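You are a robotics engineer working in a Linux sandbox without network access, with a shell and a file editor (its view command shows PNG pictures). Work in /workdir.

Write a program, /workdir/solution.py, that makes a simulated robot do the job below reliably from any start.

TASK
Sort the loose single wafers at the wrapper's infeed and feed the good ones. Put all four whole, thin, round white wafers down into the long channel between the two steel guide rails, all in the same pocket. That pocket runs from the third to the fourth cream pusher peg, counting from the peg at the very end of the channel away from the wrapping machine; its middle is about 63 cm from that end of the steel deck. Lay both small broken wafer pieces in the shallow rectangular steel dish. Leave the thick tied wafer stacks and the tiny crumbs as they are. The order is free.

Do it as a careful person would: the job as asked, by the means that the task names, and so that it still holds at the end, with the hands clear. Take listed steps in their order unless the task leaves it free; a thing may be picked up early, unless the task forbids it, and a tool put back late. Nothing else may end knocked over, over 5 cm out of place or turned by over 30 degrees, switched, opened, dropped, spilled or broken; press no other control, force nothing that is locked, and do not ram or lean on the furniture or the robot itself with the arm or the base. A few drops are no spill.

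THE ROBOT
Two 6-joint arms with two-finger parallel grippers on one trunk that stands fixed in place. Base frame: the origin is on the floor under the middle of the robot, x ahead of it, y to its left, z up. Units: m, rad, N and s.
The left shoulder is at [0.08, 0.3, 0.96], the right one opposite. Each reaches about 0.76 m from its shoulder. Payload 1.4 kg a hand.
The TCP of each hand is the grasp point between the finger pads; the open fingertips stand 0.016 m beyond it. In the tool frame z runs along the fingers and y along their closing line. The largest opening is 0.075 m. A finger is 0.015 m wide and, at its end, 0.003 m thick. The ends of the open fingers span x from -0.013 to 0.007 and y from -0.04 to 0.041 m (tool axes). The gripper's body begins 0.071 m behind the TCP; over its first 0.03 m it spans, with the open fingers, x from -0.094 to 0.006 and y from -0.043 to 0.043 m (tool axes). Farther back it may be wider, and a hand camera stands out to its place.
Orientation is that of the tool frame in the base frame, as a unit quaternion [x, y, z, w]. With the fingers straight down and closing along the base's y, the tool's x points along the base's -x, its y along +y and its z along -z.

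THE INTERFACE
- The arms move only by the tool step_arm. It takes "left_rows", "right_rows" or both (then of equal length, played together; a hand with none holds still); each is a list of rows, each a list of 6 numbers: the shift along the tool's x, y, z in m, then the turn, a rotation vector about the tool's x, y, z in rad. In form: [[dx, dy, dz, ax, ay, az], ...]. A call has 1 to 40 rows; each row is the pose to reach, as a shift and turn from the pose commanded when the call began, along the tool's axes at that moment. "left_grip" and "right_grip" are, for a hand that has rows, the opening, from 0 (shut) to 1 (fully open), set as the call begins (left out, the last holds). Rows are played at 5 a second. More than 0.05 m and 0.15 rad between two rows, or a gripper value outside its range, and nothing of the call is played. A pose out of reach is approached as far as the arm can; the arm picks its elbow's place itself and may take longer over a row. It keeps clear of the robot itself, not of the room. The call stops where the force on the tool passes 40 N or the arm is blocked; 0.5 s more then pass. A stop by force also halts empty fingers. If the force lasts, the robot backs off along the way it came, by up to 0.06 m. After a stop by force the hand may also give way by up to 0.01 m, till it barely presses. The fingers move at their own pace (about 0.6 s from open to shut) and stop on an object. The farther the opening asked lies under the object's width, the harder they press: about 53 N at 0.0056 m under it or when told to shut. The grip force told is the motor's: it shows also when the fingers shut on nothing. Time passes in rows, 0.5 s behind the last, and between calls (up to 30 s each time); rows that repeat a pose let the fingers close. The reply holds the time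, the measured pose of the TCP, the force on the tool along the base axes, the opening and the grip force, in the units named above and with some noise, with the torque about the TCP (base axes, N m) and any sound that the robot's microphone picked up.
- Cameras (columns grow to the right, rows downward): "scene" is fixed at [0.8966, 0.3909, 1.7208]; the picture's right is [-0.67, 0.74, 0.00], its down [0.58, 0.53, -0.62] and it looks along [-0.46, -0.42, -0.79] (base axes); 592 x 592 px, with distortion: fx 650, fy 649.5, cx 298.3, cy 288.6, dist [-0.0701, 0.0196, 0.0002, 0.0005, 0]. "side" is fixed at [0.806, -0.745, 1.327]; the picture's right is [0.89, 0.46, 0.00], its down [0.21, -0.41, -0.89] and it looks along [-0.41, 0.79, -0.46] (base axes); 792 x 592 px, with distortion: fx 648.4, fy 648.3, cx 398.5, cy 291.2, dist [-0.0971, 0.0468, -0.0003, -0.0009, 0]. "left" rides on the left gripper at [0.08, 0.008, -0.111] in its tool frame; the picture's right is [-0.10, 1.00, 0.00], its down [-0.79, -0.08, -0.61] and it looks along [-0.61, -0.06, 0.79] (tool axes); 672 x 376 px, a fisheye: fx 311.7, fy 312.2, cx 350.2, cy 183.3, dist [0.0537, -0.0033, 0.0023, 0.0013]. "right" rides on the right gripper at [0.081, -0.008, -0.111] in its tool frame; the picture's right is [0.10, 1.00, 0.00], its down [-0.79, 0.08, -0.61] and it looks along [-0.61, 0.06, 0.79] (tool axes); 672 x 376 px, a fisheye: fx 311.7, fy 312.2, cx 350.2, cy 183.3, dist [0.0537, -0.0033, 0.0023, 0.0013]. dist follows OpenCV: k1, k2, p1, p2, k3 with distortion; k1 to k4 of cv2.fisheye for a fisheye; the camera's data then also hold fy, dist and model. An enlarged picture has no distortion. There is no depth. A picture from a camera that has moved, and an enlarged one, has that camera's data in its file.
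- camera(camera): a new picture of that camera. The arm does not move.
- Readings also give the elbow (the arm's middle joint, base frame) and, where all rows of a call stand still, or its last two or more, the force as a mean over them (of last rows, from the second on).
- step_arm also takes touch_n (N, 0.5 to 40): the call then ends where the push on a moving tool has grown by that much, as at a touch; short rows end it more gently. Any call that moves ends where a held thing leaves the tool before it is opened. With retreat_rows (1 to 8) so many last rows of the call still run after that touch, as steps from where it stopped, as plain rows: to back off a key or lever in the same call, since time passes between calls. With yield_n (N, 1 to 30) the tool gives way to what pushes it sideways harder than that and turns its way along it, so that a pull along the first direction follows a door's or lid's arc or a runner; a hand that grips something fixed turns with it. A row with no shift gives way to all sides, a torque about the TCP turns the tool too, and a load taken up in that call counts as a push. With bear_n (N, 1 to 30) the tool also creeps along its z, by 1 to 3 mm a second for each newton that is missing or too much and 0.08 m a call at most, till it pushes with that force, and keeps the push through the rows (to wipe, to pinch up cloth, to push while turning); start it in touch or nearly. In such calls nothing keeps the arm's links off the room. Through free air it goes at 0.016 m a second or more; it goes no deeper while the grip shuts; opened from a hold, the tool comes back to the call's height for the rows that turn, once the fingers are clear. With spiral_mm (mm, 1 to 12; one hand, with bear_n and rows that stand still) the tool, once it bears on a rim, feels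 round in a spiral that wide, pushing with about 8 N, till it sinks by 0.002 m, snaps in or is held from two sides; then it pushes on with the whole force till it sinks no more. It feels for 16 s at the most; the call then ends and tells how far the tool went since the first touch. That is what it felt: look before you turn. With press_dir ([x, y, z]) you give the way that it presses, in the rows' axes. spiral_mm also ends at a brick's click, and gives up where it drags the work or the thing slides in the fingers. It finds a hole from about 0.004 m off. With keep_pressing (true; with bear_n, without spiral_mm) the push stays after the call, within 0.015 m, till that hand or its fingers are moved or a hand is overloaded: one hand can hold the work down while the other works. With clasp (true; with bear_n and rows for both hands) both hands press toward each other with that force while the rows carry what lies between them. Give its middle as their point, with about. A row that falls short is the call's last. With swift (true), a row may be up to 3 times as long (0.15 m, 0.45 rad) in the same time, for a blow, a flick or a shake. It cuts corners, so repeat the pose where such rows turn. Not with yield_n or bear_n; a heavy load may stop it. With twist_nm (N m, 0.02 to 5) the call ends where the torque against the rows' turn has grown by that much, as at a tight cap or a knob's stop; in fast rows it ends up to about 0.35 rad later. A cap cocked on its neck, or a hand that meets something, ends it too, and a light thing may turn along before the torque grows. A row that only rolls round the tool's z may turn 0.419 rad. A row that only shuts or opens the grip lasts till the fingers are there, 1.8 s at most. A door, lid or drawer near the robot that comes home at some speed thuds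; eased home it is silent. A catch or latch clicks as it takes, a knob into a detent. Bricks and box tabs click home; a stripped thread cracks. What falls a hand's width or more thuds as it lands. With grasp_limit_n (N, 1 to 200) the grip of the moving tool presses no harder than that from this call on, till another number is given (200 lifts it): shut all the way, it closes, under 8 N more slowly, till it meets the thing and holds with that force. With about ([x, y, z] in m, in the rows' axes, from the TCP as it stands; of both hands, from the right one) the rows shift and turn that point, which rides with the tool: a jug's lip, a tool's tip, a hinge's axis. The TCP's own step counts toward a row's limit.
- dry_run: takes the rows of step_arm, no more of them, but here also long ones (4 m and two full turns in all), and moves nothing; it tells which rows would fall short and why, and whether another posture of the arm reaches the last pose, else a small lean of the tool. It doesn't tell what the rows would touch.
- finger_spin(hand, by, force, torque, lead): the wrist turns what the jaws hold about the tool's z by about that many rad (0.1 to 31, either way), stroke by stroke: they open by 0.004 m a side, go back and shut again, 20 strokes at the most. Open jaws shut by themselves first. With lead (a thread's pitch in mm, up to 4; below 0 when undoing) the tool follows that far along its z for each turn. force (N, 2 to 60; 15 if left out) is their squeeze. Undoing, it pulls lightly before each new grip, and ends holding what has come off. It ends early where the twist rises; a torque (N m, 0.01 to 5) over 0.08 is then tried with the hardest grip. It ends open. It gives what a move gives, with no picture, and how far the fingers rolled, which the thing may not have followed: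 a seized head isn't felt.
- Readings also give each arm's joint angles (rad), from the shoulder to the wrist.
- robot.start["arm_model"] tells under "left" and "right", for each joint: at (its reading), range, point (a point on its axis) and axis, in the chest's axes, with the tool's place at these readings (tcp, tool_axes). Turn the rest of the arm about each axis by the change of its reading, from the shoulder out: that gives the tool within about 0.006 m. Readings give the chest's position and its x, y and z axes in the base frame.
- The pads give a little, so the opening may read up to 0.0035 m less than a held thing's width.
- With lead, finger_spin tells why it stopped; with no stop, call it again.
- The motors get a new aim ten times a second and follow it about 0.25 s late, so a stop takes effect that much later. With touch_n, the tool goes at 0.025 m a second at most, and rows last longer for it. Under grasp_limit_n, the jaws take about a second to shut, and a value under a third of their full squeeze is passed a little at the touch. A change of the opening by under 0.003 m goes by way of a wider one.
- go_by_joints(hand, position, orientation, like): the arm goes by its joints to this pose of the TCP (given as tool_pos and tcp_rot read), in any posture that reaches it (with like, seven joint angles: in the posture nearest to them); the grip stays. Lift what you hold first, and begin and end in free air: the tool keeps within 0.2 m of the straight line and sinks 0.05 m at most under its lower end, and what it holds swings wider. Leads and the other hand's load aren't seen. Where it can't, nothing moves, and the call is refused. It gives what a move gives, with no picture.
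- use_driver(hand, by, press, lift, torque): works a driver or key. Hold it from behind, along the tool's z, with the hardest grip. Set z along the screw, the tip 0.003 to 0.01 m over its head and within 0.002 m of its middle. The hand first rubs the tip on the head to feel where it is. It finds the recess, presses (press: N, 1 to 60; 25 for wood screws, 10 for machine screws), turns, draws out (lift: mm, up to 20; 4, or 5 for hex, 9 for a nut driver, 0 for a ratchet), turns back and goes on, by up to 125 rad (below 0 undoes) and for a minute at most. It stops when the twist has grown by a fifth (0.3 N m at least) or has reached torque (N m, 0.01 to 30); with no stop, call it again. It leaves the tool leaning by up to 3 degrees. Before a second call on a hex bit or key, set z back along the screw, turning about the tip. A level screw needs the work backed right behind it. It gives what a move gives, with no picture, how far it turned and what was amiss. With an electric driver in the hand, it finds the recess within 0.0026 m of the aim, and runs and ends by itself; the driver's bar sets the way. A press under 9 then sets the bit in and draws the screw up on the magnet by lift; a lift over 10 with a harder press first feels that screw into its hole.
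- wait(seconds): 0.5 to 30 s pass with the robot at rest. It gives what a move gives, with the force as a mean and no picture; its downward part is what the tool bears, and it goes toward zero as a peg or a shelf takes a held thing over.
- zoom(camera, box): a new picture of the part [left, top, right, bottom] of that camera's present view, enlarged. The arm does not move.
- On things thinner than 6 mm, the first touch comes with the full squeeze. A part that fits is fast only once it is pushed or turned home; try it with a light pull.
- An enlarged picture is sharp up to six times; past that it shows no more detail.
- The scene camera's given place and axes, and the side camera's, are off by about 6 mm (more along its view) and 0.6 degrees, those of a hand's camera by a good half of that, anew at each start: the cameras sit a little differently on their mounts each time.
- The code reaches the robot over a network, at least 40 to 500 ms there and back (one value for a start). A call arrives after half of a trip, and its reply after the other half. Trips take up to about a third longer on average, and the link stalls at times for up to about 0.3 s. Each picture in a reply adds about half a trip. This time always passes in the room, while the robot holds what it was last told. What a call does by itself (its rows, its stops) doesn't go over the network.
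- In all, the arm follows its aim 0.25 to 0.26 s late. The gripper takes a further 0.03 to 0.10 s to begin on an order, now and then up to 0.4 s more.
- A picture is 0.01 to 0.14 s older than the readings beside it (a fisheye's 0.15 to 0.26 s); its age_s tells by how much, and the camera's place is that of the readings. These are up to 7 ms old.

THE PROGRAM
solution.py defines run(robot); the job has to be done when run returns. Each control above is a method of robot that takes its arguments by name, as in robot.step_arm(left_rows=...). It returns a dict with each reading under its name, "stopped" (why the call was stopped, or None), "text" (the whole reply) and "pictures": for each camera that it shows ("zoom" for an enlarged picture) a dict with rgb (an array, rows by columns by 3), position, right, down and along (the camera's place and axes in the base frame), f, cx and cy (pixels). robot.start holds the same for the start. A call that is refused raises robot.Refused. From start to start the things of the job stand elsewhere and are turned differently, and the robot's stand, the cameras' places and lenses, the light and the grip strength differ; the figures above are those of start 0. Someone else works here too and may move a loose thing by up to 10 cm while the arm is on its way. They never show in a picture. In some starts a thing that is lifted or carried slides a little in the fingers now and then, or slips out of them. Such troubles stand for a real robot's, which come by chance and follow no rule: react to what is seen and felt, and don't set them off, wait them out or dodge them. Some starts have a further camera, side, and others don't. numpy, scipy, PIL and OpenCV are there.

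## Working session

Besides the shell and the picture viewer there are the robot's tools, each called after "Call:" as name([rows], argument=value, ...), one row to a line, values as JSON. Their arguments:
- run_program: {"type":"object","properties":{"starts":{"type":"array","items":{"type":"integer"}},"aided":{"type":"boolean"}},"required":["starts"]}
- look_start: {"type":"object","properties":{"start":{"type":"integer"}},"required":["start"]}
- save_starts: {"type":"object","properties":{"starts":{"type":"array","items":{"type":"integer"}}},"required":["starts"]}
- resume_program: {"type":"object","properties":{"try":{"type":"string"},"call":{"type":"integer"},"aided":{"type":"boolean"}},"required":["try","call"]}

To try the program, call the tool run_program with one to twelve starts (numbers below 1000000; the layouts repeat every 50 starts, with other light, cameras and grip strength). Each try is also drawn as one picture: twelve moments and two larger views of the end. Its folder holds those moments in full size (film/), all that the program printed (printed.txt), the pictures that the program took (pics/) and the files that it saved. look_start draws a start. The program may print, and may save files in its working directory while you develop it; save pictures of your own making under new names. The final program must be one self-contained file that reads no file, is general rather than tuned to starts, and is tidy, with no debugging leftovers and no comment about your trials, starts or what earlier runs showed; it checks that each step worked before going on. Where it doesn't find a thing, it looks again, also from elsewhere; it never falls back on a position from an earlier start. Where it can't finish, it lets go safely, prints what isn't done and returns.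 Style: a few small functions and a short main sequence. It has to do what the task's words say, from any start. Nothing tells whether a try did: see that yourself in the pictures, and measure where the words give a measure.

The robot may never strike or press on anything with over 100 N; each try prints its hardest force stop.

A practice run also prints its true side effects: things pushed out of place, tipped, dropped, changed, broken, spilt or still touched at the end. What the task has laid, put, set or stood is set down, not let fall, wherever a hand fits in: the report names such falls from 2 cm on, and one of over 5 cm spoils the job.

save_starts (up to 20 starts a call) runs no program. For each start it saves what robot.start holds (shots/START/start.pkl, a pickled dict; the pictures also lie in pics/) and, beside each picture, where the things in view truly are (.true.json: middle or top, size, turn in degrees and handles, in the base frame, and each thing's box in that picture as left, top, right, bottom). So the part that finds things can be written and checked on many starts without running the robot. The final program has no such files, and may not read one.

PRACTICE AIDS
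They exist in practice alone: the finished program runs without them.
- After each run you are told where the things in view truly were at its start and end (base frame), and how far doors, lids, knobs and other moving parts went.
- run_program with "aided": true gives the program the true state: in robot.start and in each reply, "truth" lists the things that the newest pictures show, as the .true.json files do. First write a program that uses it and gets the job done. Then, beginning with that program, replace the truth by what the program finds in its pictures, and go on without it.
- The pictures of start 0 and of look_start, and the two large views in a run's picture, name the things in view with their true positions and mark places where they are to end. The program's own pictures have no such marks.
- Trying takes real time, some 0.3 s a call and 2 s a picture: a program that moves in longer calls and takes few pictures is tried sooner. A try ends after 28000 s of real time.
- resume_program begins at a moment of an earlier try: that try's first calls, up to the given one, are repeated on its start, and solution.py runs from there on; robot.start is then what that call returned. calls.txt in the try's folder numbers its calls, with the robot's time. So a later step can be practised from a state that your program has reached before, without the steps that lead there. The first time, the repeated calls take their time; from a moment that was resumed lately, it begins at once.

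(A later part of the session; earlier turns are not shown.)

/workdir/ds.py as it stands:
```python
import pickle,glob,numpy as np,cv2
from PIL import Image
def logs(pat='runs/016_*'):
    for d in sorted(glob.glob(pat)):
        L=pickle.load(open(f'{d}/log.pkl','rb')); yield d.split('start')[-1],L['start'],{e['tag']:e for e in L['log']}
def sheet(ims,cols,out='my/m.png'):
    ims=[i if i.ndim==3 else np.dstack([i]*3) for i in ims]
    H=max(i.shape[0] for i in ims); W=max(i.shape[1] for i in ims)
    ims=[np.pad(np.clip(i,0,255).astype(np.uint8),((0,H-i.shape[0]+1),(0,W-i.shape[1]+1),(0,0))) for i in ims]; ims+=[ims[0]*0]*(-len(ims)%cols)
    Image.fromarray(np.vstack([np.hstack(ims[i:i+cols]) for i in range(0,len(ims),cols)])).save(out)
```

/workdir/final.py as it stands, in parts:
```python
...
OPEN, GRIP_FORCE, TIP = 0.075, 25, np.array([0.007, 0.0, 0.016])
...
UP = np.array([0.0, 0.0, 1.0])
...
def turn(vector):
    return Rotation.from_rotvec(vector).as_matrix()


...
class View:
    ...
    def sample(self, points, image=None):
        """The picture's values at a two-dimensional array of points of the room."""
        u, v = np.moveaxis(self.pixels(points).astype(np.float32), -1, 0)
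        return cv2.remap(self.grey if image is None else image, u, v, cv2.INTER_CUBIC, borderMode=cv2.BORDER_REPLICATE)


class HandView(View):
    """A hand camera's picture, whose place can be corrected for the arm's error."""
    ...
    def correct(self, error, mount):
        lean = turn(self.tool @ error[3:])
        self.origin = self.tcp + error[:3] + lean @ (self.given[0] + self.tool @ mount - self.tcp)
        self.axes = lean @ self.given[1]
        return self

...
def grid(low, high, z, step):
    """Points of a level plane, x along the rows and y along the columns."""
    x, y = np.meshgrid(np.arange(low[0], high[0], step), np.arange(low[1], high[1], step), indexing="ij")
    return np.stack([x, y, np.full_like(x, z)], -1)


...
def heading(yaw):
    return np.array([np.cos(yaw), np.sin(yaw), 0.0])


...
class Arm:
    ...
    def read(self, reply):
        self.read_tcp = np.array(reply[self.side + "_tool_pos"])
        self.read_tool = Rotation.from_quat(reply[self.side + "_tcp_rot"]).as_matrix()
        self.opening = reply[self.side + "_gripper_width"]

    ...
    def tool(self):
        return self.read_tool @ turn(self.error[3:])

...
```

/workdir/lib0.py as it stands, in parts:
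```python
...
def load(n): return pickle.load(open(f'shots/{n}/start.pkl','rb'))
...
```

```bash
cd /workdir; cat src/p1*.py src/p4*.py src/p5*.py; cat dbg.py; cat sm.py; cat lv.py
```

```text
# ---------------------------------------------------------------- seeing

class View:
    """A picture together with its lens and the place that it was taken from."""

    def __init__(self, picture):
        self.picture = picture
        self.rgb = np.asarray(picture["rgb"], np.float32)
        self.grey = self.rgb.mean(2)
        self.origin = np.array(picture["position"], float)
        self.axes = np.array([picture["right"], picture["down"], picture["along"]], float).T

    def pixels(self, points):
        lens = self.picture
        x, y, z = np.moveaxis((points - self.origin) @ self.axes, -1, 0)
        off, z = np.hypot(x, y) + 1e-9, np.maximum(z, 1e-3)
        if lens.get("model") == "fisheye":
            angle = np.arctan2(off, z)
            scale = angle * np.polyval([*lens["dist"][::-1], 1], angle ** 2) / off
        else:
            k1, k2 = lens.get("dist", (0, 0))[:2]
            scale = np.polyval([k2, k1, 1], np.minimum(off / z, 1.2) ** 2) / z
        return np.stack([lens["f"] * scale * x + lens["cx"], lens.get("fy", lens["f"]) * scale * y + lens["cy"]], -1)

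    def sees(self, points):
        uv = self.pixels(points)
        return np.all((uv > 2) & (uv < np.array(self.grey.shape[::-1]) - 3), -1)

    def sample(self, points, image=None):
        """The picture's values at a two-dimensional array of points of the room."""
        u, v = np.moveaxis(self.pixels(points).astype(np.float32), -1, 0)
        return cv2.remap(self.grey if image is None else image, u, v, cv2.INTER_CUBIC, borderMode=cv2.BORDER_REPLICATE)


class HandView(View):
    """A hand camera's picture, whose place can be corrected for the arm's error."""

    def __init__(self, picture, tcp, tool):
        super().__init__(picture)
        self.tcp, self.tool, self.given = tcp, tool, (self.origin, self.axes)

    def correct(self, error, mount):
        lean = turn(self.tool @ error[3:])
        self.origin = self.tcp + error[:3] + lean @ (self.given[0] + self.tool @ mount - self.tcp)
        self.axes = lean @ self.given[1]
        return self

    def rays(self, points):
        return (points - self.origin) @ self.axes

    def land(self, rays, z):
        """Where rays, in the camera's axes, meet the height z."""
        rays = rays @ self.axes.T
        return self.origin + rays * ((z - self.origin[2]) / rays[..., 2:])


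def grid(low, high, z, step):
    """Points of a level plane, x along the rows and y along the columns."""
    x, y = np.meshgrid(np.arange(low[0], high[0], step), np.arange(low[1], high[1], step), indexing="ij")
    return np.stack([x, y, np.full_like(x, z)], -1)


def peaks(score, size, least, most):
    """Indices of the highest local maxima, best first."""
    found = np.argwhere((score == ndimage.maximum_filter(score, size)) & (score > least))
    return sorted(map(tuple, found), key=lambda at: -score[at])[:most]


def apex(score, at):
    """Where a peak lies between the cells of its grid."""
    around = np.pad(score, 1, "edge")[at[0]:at[0] + 3, at[1]:at[1] + 3]
    return np.array([(c - a) / (2 * (2 * b - a - c) + 1e-6) for a, b, c in (around[:, 1], around[1])])


def trace_rim(view, middle, slack):
    """Sharp bright-to-dark edges about a wafer's radius from a point, with their noise in metres."""
    radii = np.arange(RADIUS - slack, RADIUS + slack, 0.00025)
    rim = middle + RADIUS * SPOKES
    ahead, aside = (view.pixels(rim + 0.001 * way) - view.pixels(rim) for way in (SPOKES, np.cross(UP, SPOKES)))
    pixel = 0.001 * length(aside) / np.abs(ahead[:, 0] * aside[:, 1] - ahead[:, 1] * aside[:, 0])
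    points = middle + radii[None, :, None] * SPOKES[:, None]
    step = (1.2 * pixel[:, None] * SPOKES)[:, None]
    inner, outer = view.sample(points - step), view.sample(points + step)
    face = np.median(view.sample(middle + RADIUS * np.array([0.3, 0.6])[None, :, None] * SPOKES[:, None]))
    drop = np.where(inner > 0.7 * face, inner - outer, 0) / face
    rim = points[np.arange(len(points)), drop.argmax(1)]
    good = (drop.max(1) > 0.1) & view.sees(rim)
    return rim[good], np.hypot(0.4 * pixel[good], 0.0005)


def fit_ellipse(rim, noise, middle):
    """Middle of a slightly warped circle through the rim's points, and which points lie on it."""
    angle = np.arctan2(*(rim - middle)[:, 1::-1].T)
    terms = np.stack([np.cos(angle), np.sin(angle), np.ones_like(angle), np.cos(2 * angle), np.sin(2 * angle)], 1)
    misfit, weight = length(rim - middle) - RADIUS, np.ones(len(rim))
    for _ in range(12):
        shape = np.linalg.solve(terms.T * weight @ terms + np.diag([0.01, 0.01, 0.1, 0.1, 0.1]), terms.T * weight @ misfit)
        error = (misfit - terms @ shape) / noise
        weight = 1 / (1 + (error / 1.5) ** 2)
    return middle + [*shape[:2], 0], np.abs(error) < 2.5


def crispness(view, outline, middle):
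    """How sharp a white patch's edge is and how uneven its face; glare and mirror images are soft or blotchy."""
    uv, apart = view.pixels(outline), len(outline) // 50 + 1
    normal = (np.roll(uv, apart, 0) - np.roll(uv, -apart, 0))[:, ::-1] * [1, -1]
    normal *= np.sign(np.sum(normal * (uv - uv.mean(0)))) / (length(normal)[:, None] + 1e-9)
    across = (uv[:, None] + np.array([-4, -1.5, 1.5, 4])[:, None] * normal[:, None]).astype(np.float32)
    deep, inner, outer, beyond = cv2.remap(view.grey, across, None, cv2.INTER_LINEAR).T
    face = view.sample(middle + np.array([0.2, 0.4, 0.6])[:, None, None] * (outline - middle))
    white = max(np.median(face), 140)
    sharp = np.percentile(inner - outer - np.maximum(outer - beyond, 0) - np.maximum(deep - inner, 0), 30) / white
    return sharp, np.percentile(np.abs(face - white), 90) / white


def find_wafers(view, low, high, z):
    """Whole wafers whose top lies near the height z, each as its middle, its rim's points and their noise."""
    points = grid(np.subtract(low, 0.05), np.add(high, 0.05), z, 0.002)
    slope = np.gradient(ndimage.gaussian_filter(view.sample(points), 1.2))
    slope = slope * view.sees(points) / (np.hypot(*slope) + 4)
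    offset = np.mgrid[-25:26, -25:26] * 0.002
    radius = np.hypot(*offset) + 1e-9
    ring = np.exp(-0.5 * ((radius - RADIUS) / 0.0035) ** 2)
    score = -sum(cv2.filter2D(s, -1, o / radius * ring / ring.sum()) for s, o in zip(slope, offset))
    found = []
    for at in peaks(score, 15, 0.15, 10):
        middle = points[at]
        for slack in (0.012, 0.008):
            rim, noise = trace_rim(view, middle, slack)
            middle, good = fit_ellipse(rim, noise, middle)
        rim, noise = rim[good], noise[good]
        if len(rim) < 27 or np.percentile(noise, 90) > 0.0019 or np.any((middle[:2] < low) | (middle[:2] > high)):
            continue
        sharp, rough = crispness(view, rim, middle)
        if sharp > 0.2 and rough < 0.09 and all(length(middle - other[0]) > 0.04 for other in found):
            found.append((middle, rim, noise))
    return found


def find_pieces(view, low, high, z):
    """Broken pieces: plain white convex patches of a fitting size with a sharp edge all round, best first."""
    step = 0.0007
    points = grid(low, high, z, step)
    grey = view.sample(points) * view.sees(points)
    found = []
    for level in np.arange(90, 250, 8):
        for contour in cv2.findContours((grey > level).astype(np.uint8), cv2.RETR_LIST, cv2.CHAIN_APPROX_NONE)[0]:
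            area = cv2.contourArea(contour)
            if not 0.0006 < area * step ** 2 < 0.0014 or area < 0.88 * cv2.contourArea(cv2.convexHull(contour)):
                continue
            outline = points[contour[:, 0, 1], contour[:, 0, 0]]
            middle = outline.mean(0)
            sharp, rough = crispness(view, outline, middle)
            if sharp > 0.2 and rough < 0.05 and length(outline - middle).max() < 0.04:
                found.append((sharp, middle, outline))
    found.sort(key=lambda piece: -piece[0])
    return [piece[1:] for i, piece in enumerate(found) if all(length(piece[1] - other[1]) > 0.018 for other in found[:i])]


def find_dish(view, low, high):
    """Middle and yaw of the dish, the rectangle whose sides best follow bright lines in the picture, or None."""
    step, best, least = 0.002, None, 0.45
    for yaw in np.radians(np.arange(-30, 31, 2)):
        middle = np.append(np.add(low, high) / 2, 0)
        reach = np.subtract(high, low) / 2 + 0.13
        points = middle + grid(-reach, reach, DISH_RIM, step) @ turn(yaw * UP).T
        light = np.log(view.sample(points) + 20)
        rows, columns = np.round(DISH_HALF / step).astype(int)
        sides = []
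        for axis, (away, along) in enumerate(((rows, columns), (columns, rows))):
            line = light - np.maximum(np.roll(light, 2, axis), np.roll(light, -2, axis))
            line = ndimage.maximum_filter1d(np.tanh(line / 0.15), 3, axis) * view.sees(points)
            line = ndimage.uniform_filter1d(line, 2 * along - 14, 1 - axis)
            sides += [np.roll(line, away, axis), np.roll(line, -away, axis)]
        score = np.sort(sides, 0)[:3].mean(0) * np.all((points[..., :2] > low) & (points[..., :2] < high), -1)
        if score.max() > least:
            best, least = (points.reshape(-1, 3)[score.argmax()], yaw), score.max()
    return best


def follow(view, outline, z):
    """A known outline at the height z, shifted to where it best lies on bright-to-dark edges, or None."""
    outline = outline * [1, 1, 0] + z * UP
    points = outline[::len(outline) // 48]
    inward = np.cross(UP, np.roll(points, 1, 0) - np.roll(points, -1, 0))
    inward *= np.sign(np.sum(inward * (points.mean(0) - points))) / length(inward)[:, None]
    near = np.sum(inward * (points - view.origin), 1) > 0.04   # here the lower edge shows as well
    points, inward = np.concatenate([points, points[near] - THICKNESS * UP]), np.concatenate([inward, inward[near]])
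    shifts = grid((-0.014, -0.014), (0.014, 0.014), 0, 0.0005).reshape(-1, 1, 3)
    inner, outer = (view.sample(points + shifts + side * 0.001 * inward) for side in (1, -1))
    score = np.tanh((inner - outer) / 25).mean(1)
    return outline + shifts[score.argmax()] if score.max() > 0.35 else None


def fit_error(arm, view, wafers, known=(), pegs=None):
    """Adjusts the arm's error until the wafers' rims are level circles of the right size at their known places
    and the pegs, given as (view, tops), stand a pitch apart along y. Returns the corrected wafers and pegs."""
    rims = [(view.rays(rim), 2 * noise, middle[2]) for middle, rim, noise in wafers]
    peg_rays = pegs[0].rays(pegs[1][1:]) if pegs else None

    def tops(error):
        return pegs[0].correct(error, arm.mount).land(peg_rays, PEG_TOP)

    def misfit(values):
        error, middles = values[:6], values[6:].reshape(-1, 2)
        view.correct(error, arm.mount)
        terms = [(error - arm.prior) / arm.doubt]
        for (rays, noise, z), middle in zip(rims, middles):
            terms.append((length(view.land(rays, z)[:, :2] - middle) - RADIUS) / noise)
        for index, place in known:
            off = (middles[index] - place[:2]) / 0.0012
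            terms.append(off * np.sqrt(4 * np.log1p(off @ off / 4) / (off @ off + 1e-9)))
        if pegs:
            row = tops(error)[:, :2] - np.outer(range(3), [0, PEG_PITCH])
            terms.append((row - row.mean(0)).ravel() / 0.001)
        return np.concatenate(terms)

    values = least_squares(misfit, np.concatenate([arm.error] + [wafer[0][:2] for wafer in wafers]), x_scale=0.01).x
    arm.error = values[:6]
    view.correct(arm.error, arm.mount)
    middles = [np.append(middle, rim[2]) for middle, rim in zip(values[6:].reshape(-1, 2), rims)]
    return middles, tops(arm.error) if pegs else None




# ======== practice wrapper
import pickle, sys, traceback, builtins, time
OFFSETS = [0, 0, 0, 0]
_OUT = open("out.txt", "w"); _LOG = []; _S = {}
def P(*a): builtins.print(*a, file=_OUT, flush=True)
def _ang(R):
    a = Rotation.from_matrix(R @ np.diag([-1., 1, -1])).as_euler("ZXY", degrees=True); return "y%.0f t%.0f r%.1f" % (a[0], -a[2], a[1])
def print(*a): P("PRINT", *a); builtins.print(*a)
def _mm(v): return "[" + " ".join("%.1f" % (1e3 * x) for x in v) + "]"
def _where():
    f = sys._getframe(2); out = []
    while f and f.f_code.co_name != "run":
        out.append("%s" % f.f_code.co_name); last = f; f = f.f_back
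    return "<".join([o for o in out if o not in ("steer", "_s", "feed_wafers", "clear_pieces", "picture", "call")][:2])
def _truth(T, near=None, rel=0):
    out = []
    for t in T or []:
        if t["name"] in ("single sago wafer", "broken wafer"):
            c = np.array(t["centre"])
            if near is None or length(c - near) < 0.06: out.append("%s%s t%s" % (t["name"][0], _mm(c - rel if near is None else c - near), t.get("tilt")))
    return " ".join(out)
class _Proxy:
    def __init__(s, robot): s._r = robot; s.start = robot.start; s.Refused = robot.Refused; s.n = 0
    def __getattr__(s, name):
        def call(**kw):
            r = getattr(s._r, name)(**kw); s.n += 1; _S["last"] = r; _S["n"] = s.n
            if name in ("camera", "zoom"):
                a = _S.get("arms", {}).get(kw["camera"])
                e = dict(tag="%d" % s.n, where=_where(), cam=kw["camera"], pic=list(r["pictures"].values())[0], truth=r.get("truth"))
                if a: e.update(p=a.read_tcp, R=a.read_tool, error=a.error.copy(), mount=a.mount.copy(), w=a.opening)
                _LOG.append(e)
            return r
        return call
_init = Arm.__init__
def _i(self, robot, side): _init(self, robot, side); _S.setdefault("arms", {})[side] = self
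Arm.__init__ = _i
_step = Arm.step
def _s(self, shift, *a, **k):
    try: _step(self, shift, *a, **k)
    finally: _after(self, shift)
def _after(self, shift):
    r = _S["last"]; _S["arm"] = self
    extra = [l[:70] for l in r["text"].split("\n") if any(w in l for w in ("sound", "hear", "reach", "thud"))]
    P("%d %s %s by%s %s %s w%.1f F%s %s %s %s" % (_S["n"], self.side[0], _where(), "[%d %d %d]" % tuple(np.round(1e3 * shift)), _mm(self.tip), _ang(self.tool), 1e3 * self.opening,
      str(np.round(r[self.side + "_wrist_force"]).astype(int).tolist()).replace(",", ""), _truth(r.get("truth"), self.tip), "STOP " + r["stopped"] if r["stopped"] else "", extra or ""))
Arm.step = _s
_look = look
def look(arm, table, *a, **k):
    t = time.time(); out = _look(arm, table, *a, **k)
    P("%3d LOOK %s %s err%s %s mount%s seen %s (%.1fs)" % (_S["n"], arm.side[0], _where(), _mm(arm.error[:3]), np.degrees(arm.error[3:]).round(1), _mm(arm.mount), " ".join(_mm(m[:2]) for m in out[1]), time.time() - t))
    return out
_fp = find_pocket
def find_pocket(arm):
    t = _fp(arm); P("POCKET", _mm(t.pocket), "wafers", " ".join(_mm(m[:2]) for m in t.wafers), "err", _mm(arm.error[:3]), np.degrees(arm.error[3:]).round(1)); return t
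def note(tag):
    if tag == "held" and HELD: _S["arm"].picture(); _LOG[-1]["tag"] += tag
    if tag in _S.get("shots", ()):
        a = _S["arm"]; v = View(_S["robot"].start["pictures"]["scene"]); u = v.pixels(a.tip)
        _S["robot"].zoom(camera="scene", box=[float(np.clip(x, 0, 591)) for x in (u[0] - 70, u[1] - 70, u[0] + 70, u[1] + 70)]); _LOG[-1]["tag"] += tag
    P("NOTE", tag, _truth(_S["last"].get("truth"), _S["arm"].tip) if tag not in ("over", "down", "open", "away") else _truth([t for t in _S["last"].get("truth") or [] if "centre" in t and t["centre"][0] > _S["pocket"][0] - .12], None, _S["pocket"]), "tip", _mm(_S["arm"].tip), "w%.1f" % (1e3 * _S["arm"].opening))
_fc = feel_channel
def feel_channel(arm, spot, yaw):
    x = _fc(arm, spot, yaw); P("CHANNEL felt %.1f seen %.1f" % (1e3 * x, 1e3 * spot[0])); return x
_run = run
def run(robot):
    _S["robot"] = p = _Proxy(robot); _S["shots"] = SHOTS
    T = robot.start.get("truth") or []
    P("TRUTH", _truth(T), [(t["name"], t.get("top"), t.get("yaw")) for t in T if t["name"] in ("tail feed pocket", "wafer dish")])
    _S["pocket"] = np.array(([t["top"] for t in T if t["name"] == "tail feed pocket"] or [[0, 0, 0]])[0])
    try: _run(p)
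    except Exception: P(traceback.format_exc()); builtins.print(traceback.format_exc()[-600:])
    pickle.dump(dict(log=_LOG, start=robot.start), open("log.pkl", "wb"))
SHOTS = (); HELD = True
import sys,re,glob
# compact summary of a run's out.txt
for d in sorted(glob.glob(f'runs/{sys.argv[1]}_*')):
    L=open(d+'/out.txt').read().split('\n'); o=[]; n=0
    for l in L:
        m=re.match(r'(\d+) ',l)
        if m: n=m.group(1)
        if l.startswith('PRINT'): o.append(f'<{n} {l[6:]}>')
        elif l.startswith('CHANNEL'): o.append(l[8:].replace('felt ','f').replace('seen ','s'))
        elif 'STOP' in l: o.append(f'<{n} '+l[l.index('STOP'):][:110]+'>')
        elif 'out of reach' in l: o.append(f'<{n} reach {l.split()[2]}>')
        elif l.startswith('NOTE down'):
            w=re.findall(r's\[(\S+) (\S+) (\S+)\] t(\d+)',l)
            if w: w=max(w,key=lambda a:float(a[2])); o.append('D(%d,%d,%d t%s)'%(float(w[0]),float(w[1]),float(w[2]),w[3]))
        elif l.startswith('NOTE lift'): o.append('L'+l.split()[-1][1:])
        elif 'Error' in l: o.append(l)
    print(d[5:],n,' '.join(o))
import pickle,sys,cv2,numpy as np
from ds import sheet
# lv.py cols dir:filter ... ; crops hand pictures round the fingertips
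cols=int(sys.argv[1]); ims=[]
for a in sys.argv[2:]:
    d,f=a.split(':'); L=pickle.load(open(f'runs/{d}/log.pkl','rb'))['log']
    for e in L:
        if any((k.isdigit() and e['tag']==k) or (not k.isdigit() and (k in e['tag'] or e['where'].startswith(k))) for k in f.split(',')):
            im=e['pic']['rgb']
            if e['cam'] in('left','right') and im.shape[1]==672: im=im[::-1,::-1]; im=im[100:330,170:500] if cols>3 else cv2.resize(im,None,fx=.75,fy=.75,interpolation=cv2.INTER_AREA)
            else: im=cv2.resize(im,None,fx=(330 if cols>3 else 500)/im.shape[1],fy=(330 if cols>3 else 500)/im.shape[1],interpolation=cv2.INTER_AREA)
            im=im.copy(); cv2.putText(im,d[-2:]+' '+e['tag'],(3,14),0,0.5,(255,255,0),1); ims.append(im)
sheet(ims,cols)
```

```bash
cd /workdir; python3 sm.py 020; ls runs | tail -12; cat src/p2*.py src/p3*.py
```

```text
020_start24 436 L30.4 L31.2 f643.6 s661.5 <160 Trying a wafer again: it is no longer there.> L71.9 D(5,-60,24 t31) L72.2 D(4,-61,24 t29) <313 STOP stopped in row 5 (right hand): the held thing left the tool; the commanded pose is now the measured one > <313 Trying a wafer again: it left the fingers.> L72.1 D(5,-60,24 t21) L71.8 D(7,-63,38 t30) <436 left over 0 0>
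020_start4 657 <63 Trying a piece again: the fingers did not get it.> <91 Trying a piece again: the fingers did not get it.> <97 Trying a piece again: it is no longer there.> <132 Trying a piece again: the fingers did not get it.> <141 Trying a piece again: it is no longer there.> <162 Trying a piece again: the fingers did not get it.> <170 Trying a piece again: it is no longer there.> <176 Trying a piece again: it is no longer there.> <202 Trying a piece again: the fingers did not get it.> <210 Trying a piece again: it is no longer there.> f752.3 s755.5 <261 Trying a wafer again: the fingers did not get it.> <274 Trying a wafer again: it is no longer there.> <292 Trying a wafer again: it is no longer there.> <306 Trying a wafer again: it is no longer there.> L72.9 D(2,-40,31 t30) <386 Trying a wafer again: it is no longer there.> <396 Trying a wafer again: it is no longer there.> L72.0 D(6,-38,32 t30) <499 Trying a wafer again: it is no longer there.> L72.7 D(1,-39,31 t30) <583 Trying a wafer again: it is no longer there.> L72.2 D(6,-38,33 t30) <657 left over 2 0>
020_start5 708 <46 Trying a piece again: the fingers did not get it.> L30.3 <118 STOP stopped in row 3 (left hand): the force on the tool passed its limit at 40 N (the readings are from after> <136 Trying a piece again: the fingers did not get it.> L31.6 f756.4 s761.1 <212 Trying a wafer again: the fingers did not get it.> <239 Trying a wafer again: the fingers did not get it.> <249 Trying a wafer again: it is no longer there.> L72.5 D(0,24,46 t29) L72.4 D(1,22,48 t30) L72.0 L72.1 D(1,24,48 t29) L72.0 <534 Trying a wafer again: it is no longer there.> <539 reach move<rise_to> <540 reach move<rise_to> <541 reach move<rise_to> <542 reach move<rise_to> <553 Trying a wafer again: it is no longer there.> <557 reach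 move<rise_to> <558 reach move<rise_to> <559 reach move<rise_to> <560 reach move<rise_to> <573 Trying a wafer again: it is no longer there.> <577 reach move<rise_to> <578 reach move<rise_to> <579 reach move<rise_to> <580 reach move<rise_to> <591 Trying a wafer again: it is no longer there.> <595 reach move<rise_to> <596 reach move<rise_to> <597 reach move<rise_to> <598 reach move<rise_to> <612 Trying a wafer again: it is no longer there.> <617 reach move<rise_to> <618 reach move<rise_to> <619 reach move<rise_to> <620 reach move<rise_to> <633 Trying a wafer again: it is no longer there.> <638 reach move<rise_to> <639 reach move<rise_to> <640 reach move<rise_to> <641 reach move<rise_to> <653 Trying a wafer again: it is no longer there.> <657 reach move<rise_to> <658 reach move<rise_to> <659 reach move<rise_to> <660 reach move<rise_to> <701 Trying a wafer again: the fingers did not get it.> <708 left over 0 1>
020_start6 492 <37 Trying a piece again: the fingers did not get it.> <65 Trying a piece again: the fingers did not get it.> <119 Trying a piece again: the fingers did not get it.> <149 Trying a piece again: the fingers did not get it.> L31.2 <202 Trying a piece again: it is no longer there.> <211 Trying a piece again: it is no longer there.> <219 Trying a piece again: it is no longer there.> <227 Trying a piece again: it is no longer there.> <236 Trying a piece again: it is no longer there.> f751.9 s755.1 L72.0 D(4,-41,31 t30) L71.9 D(6,-39,32 t30) <372 Trying a wafer again: it is no longer there.> L72.9 D(2,-41,31 t30) L72.4 D(4,-41,33 t29) <492 left over 1 0>
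020_start7 338 L31.5 L31.2 f652.3 s656.6 L72.1 D(7,-42,21 t30) L72.2 D(6,-43,24 t30) L72.1 D(6,-42,28 t29) L72.8 D(3,-43,21 t9) <338 left over 0 0>
020_start8 387 L30.8 L32.3 f648.5 s658.9 L72.0 D(6,-50,21 t31) L72.6 D(3,-50,24 t29) L72.0 D(2,-50,29 t30) L72.6 D(3,-50,21 t10) <387 left over 0 0>
017_start2
017_start3
018_start1
018_start2
019_start0
019_start1
020_start24
020_start4
020_start5
020_start6
020_start7
020_start8
def find_pegs(view, low, high):
    """Tops of the first four pusher pegs: cream spots in a row, a pitch apart, from the channel's end on."""
    points = grid(low, high, PEG_TOP, 0.002)
    red, green, blue = np.moveaxis(view.sample(points, view.rgb), -1, 0)
    spot = ndimage.gaussian_filter(1.5 * (red + green) - 2 * blue, 1.3) * view.sees(points)
    beside = ndimage.maximum_filter(spot, (3, 17))
    spot = spot - np.maximum(np.roll(beside, 15, 1), np.roll(beside, -15, 1))
    spots = [(points[at] + [*(0.002 * apex(spot, at)), 0], spot[at]) for at in peaks(spot, 9, 15, 40)]
    rows = []
    for (second, clear), (fourth, also) in itertools.permutations(spots, 2):
        pitch = (fourth - second) / 2
        if abs(pitch[1] - PEG_PITCH) < 0.015 and abs(pitch[0]) < 0.025:
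            # The first peg is still rising out of the slot, so it shows a little nearer.
            firsts = [each for each in spots if length(each[0] - second + pitch + [0.01, -0.01, 0]) < 0.016]
            thirds = [each for each in spots if length(each[0] - second - pitch) < 0.005]
            if firsts and thirds:
                strength = np.prod([firsts[0][1], clear, thirds[0][1], also])
                rows.append((strength, np.array([firsts[0][0], second, thirds[0][0], fourth])))
    for _, pegs in sorted(rows, key=lambda row: -row[0]):
        if abs(length(pegs[2:].mean(0) - channel_end(view, pegs)) - POCKET_FROM_END) < 0.09:
            return pegs
    return None


def channel_end(view, pegs):
    """Where the lengthwise edges of the rails cease, along the row of pegs and away from the machine."""
    along = (pegs[1] - pegs[3]) / length(pegs[1] - pegs[3])
    line = pegs[3] + np.arange(0, 1.1, 0.005)[:, None] * along
    points = line[:, None] + np.arange(-0.07, 0.07, 0.002)[:, None] * np.cross(along, UP)
    light = ndimage.gaussian_filter(np.log(view.sample(points) + 10), (3, 0.7))
    edges = np.abs(np.diff(light, axis=1)).mean(1)
    plain = (edges < 0.3 * np.median(edges[:90])) & view.sees(line)
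    return line[plain.argmax()]


def find_mount(views):
    """How far a hand's camera sits from its given place (tool axes), from the outline of the open fingertips."""
    outline = [(x, 0.0375, 0.016, 0, -1, 0) for x in np.linspace(-0.003, 0.006, 8)]
    outline += [(0.007, y, 0.016, 1, 0, 0) for y in (0.0385, 0.039, 0.0395)]
    outline += [(0.007, 0.0405 + 0.14 * s, 0.016 - s, 0.5, 0.8, 0) for s in np.linspace(0.002, 0.024, 10)]
    outline = np.concatenate([outline, np.multiply(outline, [1, -1, 1] * 2)])
    view = views[-1].correct(np.zeros(6), np.zeros(3))
    light = np.mean([np.log(each.grey + 10) for each in views], 0)
    best = np.zeros(3)
    for step, blur in ((0.0012, 0.0011), (0.0003, 0.0006)):
        shifts = best + step * np.mgrid[-10:11, -10:11, -12:13].reshape(3, -1).T
        edge = outline[:, :3] - shifts[:, None]
        outer, inner = (view.sample(view.tcp + (edge + side * blur * outline[:, 3:]) @ view.tool.T, light)
                        for side in (1, -1))
        best = shifts[np.tanh((outer - inner) / 0.5).sum(1).argmax()]
    return best
```

```bash
cd /workdir; cut -c1-175 runs/020_start6/out.txt | sed -n '1p;14,48p'
```

```text
TRUTH b[544.0 39.0 882.0] t0 b[546.0 108.0 882.0] t0 s[555.0 -40.0 882.0] t0 s[555.0 -130.0 882.0] t0 s[555.0 -220.0 882.0] t0 s[555.0 -310.0 882.0] t0 [('wafer dish', [0.56, 
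 13 LOOK l hover<bin_piece err[-1.2 -8.6 5.8] [-1.2 -3.2 -2.3] mount[2.1 0.9 -2.1] seen [555.7 -222.2] [555.8 -133.3] [555.3 -43.7] (3.0s)
14 l move<pick by[45 -4 -9] [555.0 107.5 925.6] y41 t34 r-1.1 w75.1 F[6 -1 2] b[-9.0 0.5 -43.6] t0  
15 l grip<pick by[0 0 0] [554.6 107.5 922.4] y41 t34 r-0.8 w53.9 F[-3 0 -2] b[-8.6 0.5 -40.4] t0  
16 l move<pick by[-2 4 -28] [551.3 108.3 899.5] y41 t28 r-0.3 w53.9 F[-1 0 0] b[-5.3 -0.3 -17.5] t0  
17 l move<pick by[0 2 -6] [552.1 109.8 892.8] y41 t28 r-0.3 w53.9 F[1 -2 2] b[-6.1 -1.8 -10.8] t0  
18 l feel<pick by[-1 1 -3] [551.8 109.9 890.3] y41 t28 r0.2 w53.9 F[-1 0 1] b[-5.8 -1.9 -8.3] t0  
19 l feel<pick by[0 0 -3] [550.6 110.4 883.8] y41 t28 r0.2 w53.8 F[-9 5 -2] b[-4.6 -2.4 -1.8] t0  
20 l feel<pick by[1 0 -3] [550.9 110.6 884.1] y41 t28 r0.2 w54.0 F[-6 3 0] b[-4.9 -2.6 -2.1] t0  
21 l feel<pick by[0 0 -3] [550.7 110.7 883.8] y41 t28 r-0.1 w54.0 F[2 -2 4] b[-4.7 -2.7 -1.8] t0  
23 l glide<pick by[0 0 2] [550.7 110.7 883.9] y41 t28 r0.0 w54.0 F[2 -2 3] b[-4.7 -2.7 -1.9] t0  
24 l glide<pick by[0 0 2] [550.8 110.6 883.9] y41 t28 r0.0 w54.0 F[1 -1 1] b[-4.8 -2.6 -1.9] t0  
25 l glide<pick by[0 0 2] [551.0 110.3 884.1] y41 t28 r-0.1 w54.0 F[-2 1 -1] b[-5.0 -2.3 -2.1] t0  
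26 l glide<pick by[0 0 1] [551.1 110.4 885.8] y41 t28 r0.1 w54.0 F[-10 4 -2] b[-5.1 -2.4 -3.8] t0  
27 l glide<pick by[-4 0 0] [549.9 110.2 883.9] y41 t28 r-0.1 w53.6 F[6 -3 2] b[-3.9 -2.2 -1.9] t0  
28 l glide<pick by[0 0 2] [550.0 110.1 884.0] y41 t28 r-0.1 w54.0 F[2 -2 1] b[-4.0 -2.1 -2.0] t0  
29 l glide<pick by[0 0 2] [548.4 110.5 883.9] y41 t28 r0.3 w54.0 F[8 -3 1] b[-2.4 -2.5 -1.9] t0  
30 l glide<pick by[0 0 2] [548.7 111.0 884.0] y41 t28 r0.3 w54.0 F[3 -1 0] b[-2.7 -3.0 -2.0] t0  
31 l glide<pick by[0 0 2] [548.3 111.0 884.0] y41 t28 r0.1 w54.0 F[4 -1 0] b[-2.3 -3.0 -2.0] t0  
32 l glide<pick by[0 0 2] [546.8 111.9 884.9] y41 t28 r0.4 w54.0 F[-1 1 -2] b[-0.8 -3.9 -2.9] t0  
33 l glide<pick by[0 -1 1] [548.0 111.1 884.8] y41 t28 r0.1 w54.0 F[4 -2 0] b[-2.0 -3.1 -2.8] t0  
34 l glide<pick by[-1 -1 1] [547.7 110.6 885.0] y41 t28 r0.1 w54.0 F[4 -2 1] b[-1.7 -2.6 -3.0] t0  
35 l glide<pick by[-1 0 -1] [546.0 110.6 884.0] y41 t28 r-0.1 w54.0 F[8 -4 1] b[0.0 -2.6 -2.0] t0  
NOTE pinch b[0.0 -2.6 -2.0] t0 tip [546.0 110.6 884.0] w54.0
37 l grip<hold by[0 0 0] [545.8 110.3 886.8] y41 t28 r-0.5 w0.2 F[-2 1 -2] b[7.2 -9.3 -4.8] t0  
PRINT Trying a piece again: the fingers did not get it.
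38 l grip<withdraw by[0 0 0] [545.8 110.3 886.9] y41 t28 r-0.5 w13.9 F[-1 1 0] b[7.2 -9.3 -4.9] t0  
39 l move<withdraw by[-2 -2 68] [547.1 109.4 957.5] y41 t39 r-0.3 w13.9 F[7 -2 2]   
40 l grip<withdraw by[0 0 0] [545.7 110.2 952.6] y41 t39 r0.2 w74.9 F[4 -2 1]   
41 l move<rise_to by[-121 136 108] [421.2 241.6 1058.7] y1 t20 r0.0 w74.9 F[3 -1 -1]   
 42 LOOK l overlook<seek_piece err[-1.2 -8.2 6.3] [-1.3 -3.2 -2.1] mount[2.1 0.9 -2.1] seen [555.7 -133.1] [556.1 -222.7] [555.0 -43.7] (2.6s)
43 l move<hover by[96 -138 -130] [512.5 106.7 937.8] y-11 t25 r-0.2 w74.9 F[-4 2 -1]   
44 l move<hover by[7 -2 -9] [519.2 104.0 929.4] y-11 t25 r-0.2 w74.9 F[-6 4 -1] b[33.8 -3.0 -47.4] t0  
 45 LOOK l hover<bin_piece err[-2.2 -8.7 6.4] [-1.3 -3.2 -2.2] mount[2.1 0.9 -2.1] seen [555.6 -222.0] [555.8 -133.3] [555.5 -43.9] (2.2s)
46 l move<pick by[40 -2 -6] [566.6 102.0 930.3] y33 t35 r-1.3 w74.9 F[-4 2 0] b[-13.6 -1.0 -48.3] t0  
47 l grip<pick by[0 0 0] [564.6 101.9 924.4] y33 t35 r-0.8 w54.9 F[-4 2 -1] b[-11.6 -0.9 -42.4] t0  
```

```bash
cd /workdir; cat tpp.py; cat ds.py | head -40
```

```text
from ds import *
import sys
exec(open('final.py').read())
ims=[]
for d in sys.argv[1:]:
  L=pickle.load(open('runs/'+d+'/log.pkl','rb'))
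  for i,e in enumerate(L['log']):
    if not('pick_piece' in e['where'] or 'look' in e['where'] and e['cam']=='left' and e['p'][2]<.97 and 'pick_piece' in L['log'][min(i+1,len(L['log'])-1)]['where']): continue
    v=HandView(e['pic'],e['p'],e['R']).correct(e['error'],e['mount']); tool=e['R']@turn(e['error'][3:]); tip=e['p']+e['error'][:3]+tool@TIP
    c=np.append(tip[:2],.884) if tip[2]>.9 else tip+[0,0,.004]
    if tip[2]>.9: c[0]+=.02
    g=grid(c[:2]-.05,c[:2]+.05,c[2],.0004); im=np.clip(v.sample(g,v.rgb),0,255).astype(np.uint8)
    px=lambda p:tuple(int(x) for x in ((p-c)[1::-1]+.05)/.0004)
    if tip[2]>.9:
        F=find_pieces(v,c[:2]-.07,c[:2]+.07,.884); o=min(F,key=lambda f:length(f[0]-c))[1]
    else:
        o=follow(v,o,c[2])
        if o is None: continue
        yaw=np.arctan2(-tool[0,1],tool[1,1]); _,pl,w=plan_pinch(o,[yaw],yaw); cv2.line(im,px(pl+.03*heading(yaw+np.pi/2)),px(pl-.03*heading(yaw+np.pi/2)),(0,255,0),1); cv2.circle(im,px(tip),2,(0,0,255),-1)
    for p in o[::3]: cv2.circle(im,px(p),0,(255,0,0),-1)
    im=im[::-1,::-1].copy(); cv2.putText(im,d[-2:]+' '+e['tag'],(3,14),0,0.5,(255,255,0),1); ims.append(im)
sheet(ims,6)
import pickle,glob,numpy as np,cv2
from PIL import Image
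def logs(pat='runs/016_*'):
    for d in sorted(glob.glob(pat)):
        L=pickle.load(open(f'{d}/log.pkl','rb')); yield d.split('start')[-1],L['start'],{e['tag']:e for e in L['log']}
def sheet(ims,cols,out='my/m.png'):
    ims=[i if i.ndim==3 else np.dstack([i]*3) for i in ims]
    H=max(i.shape[0] for i in ims); W=max(i.shape[1] for i in ims)
    ims=[np.pad(np.clip(i,0,255).astype(np.uint8),((0,H-i.shape[0]+1),(0,W-i.shape[1]+1),(0,0))) for i in ims]; ims+=[ims[0]*0]*(-len(ims)%cols)
    Image.fromarray(np.vstack([np.hstack(ims[i:i+cols]) for i in range(0,len(ims),cols)])).save(out)
```

```bash
cd /workdir; cat > tpp.py <<'E'
from ds import *
import sys,re
exec(open('final.py').read())
ims=[]
for d in sys.argv[1:]:
  L=pickle.load(open('runs/'+d+'/log.pkl','rb')); T=open('runs/'+d+'/out.txt').read().split('\n')
  for i,e in enumerate(L['log']):
    if not(e['where'].startswith('pick<bin')): continue
    v=HandView(e['pic'],e['p'],e['R']).correct(e['error'],e['mount']); tool=e['R']@turn(e['error'][3:]); tip=e['p']+e['error'][:3]+tool@TIP
    c=tip+[0,0,.004]
    yaw=np.arctan2(-tool[0,1],tool[1,1]); Rz=turn(yaw*UP)
    g=c+grid((-.04,-.04),(.04,.04),0,.0004)@Rz.T; im=np.clip(v.sample(g,v.rgb),0,255).astype(np.uint8)
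    px=lambda p:tuple(int(x) for x in (((p-c)@Rz)[1::-1]+.04)/.0004)
    # tip at the following pinch
    n=int(e['tag']); k=next(j for j,l in enumerate(T) if re.match(r'\d+ ',l) and int(l.split()[0])>n)-1
    pj=next(j for j in range(k,len(T)) if T[j].startswith('NOTE pinch') or T[j].startswith('PRINT'))
    if i+1<len(L['log']) and L['log'][i+1]['where'].startswith('pick<bin'): continue
    if not T[pj].startswith('NOTE'): continue
    t=np.array(re.search(r'tip \[(.*?)\]',T[pj]).group(1).split(),float)/1e3
    cv2.line(im,px(t+.03*heading(yaw+np.pi/2)),px(t-.03*heading(yaw+np.pi/2)),(0,255,0),1); cv2.circle(im,px(t),2,(0,0,255),-1)
    w=re.search(r' w([\d.]+)',T[pj+1]).group(1); tl=re.search(r' t(\d+) r',T[pj+1]).group(1)
    im=im[::-1,::-1].copy(); cv2.putText(im,d[-2:]+' '+e['tag']+' w'+w+' t'+tl,(3,14),0,0.5,(255,255,0),1); ims.append(im)
sheet(ims,6)
E
python3 tpp.py 020_start4 020_start5 020_start6 020_start7 020_start8 020_start24
```

```text
(no output)
```

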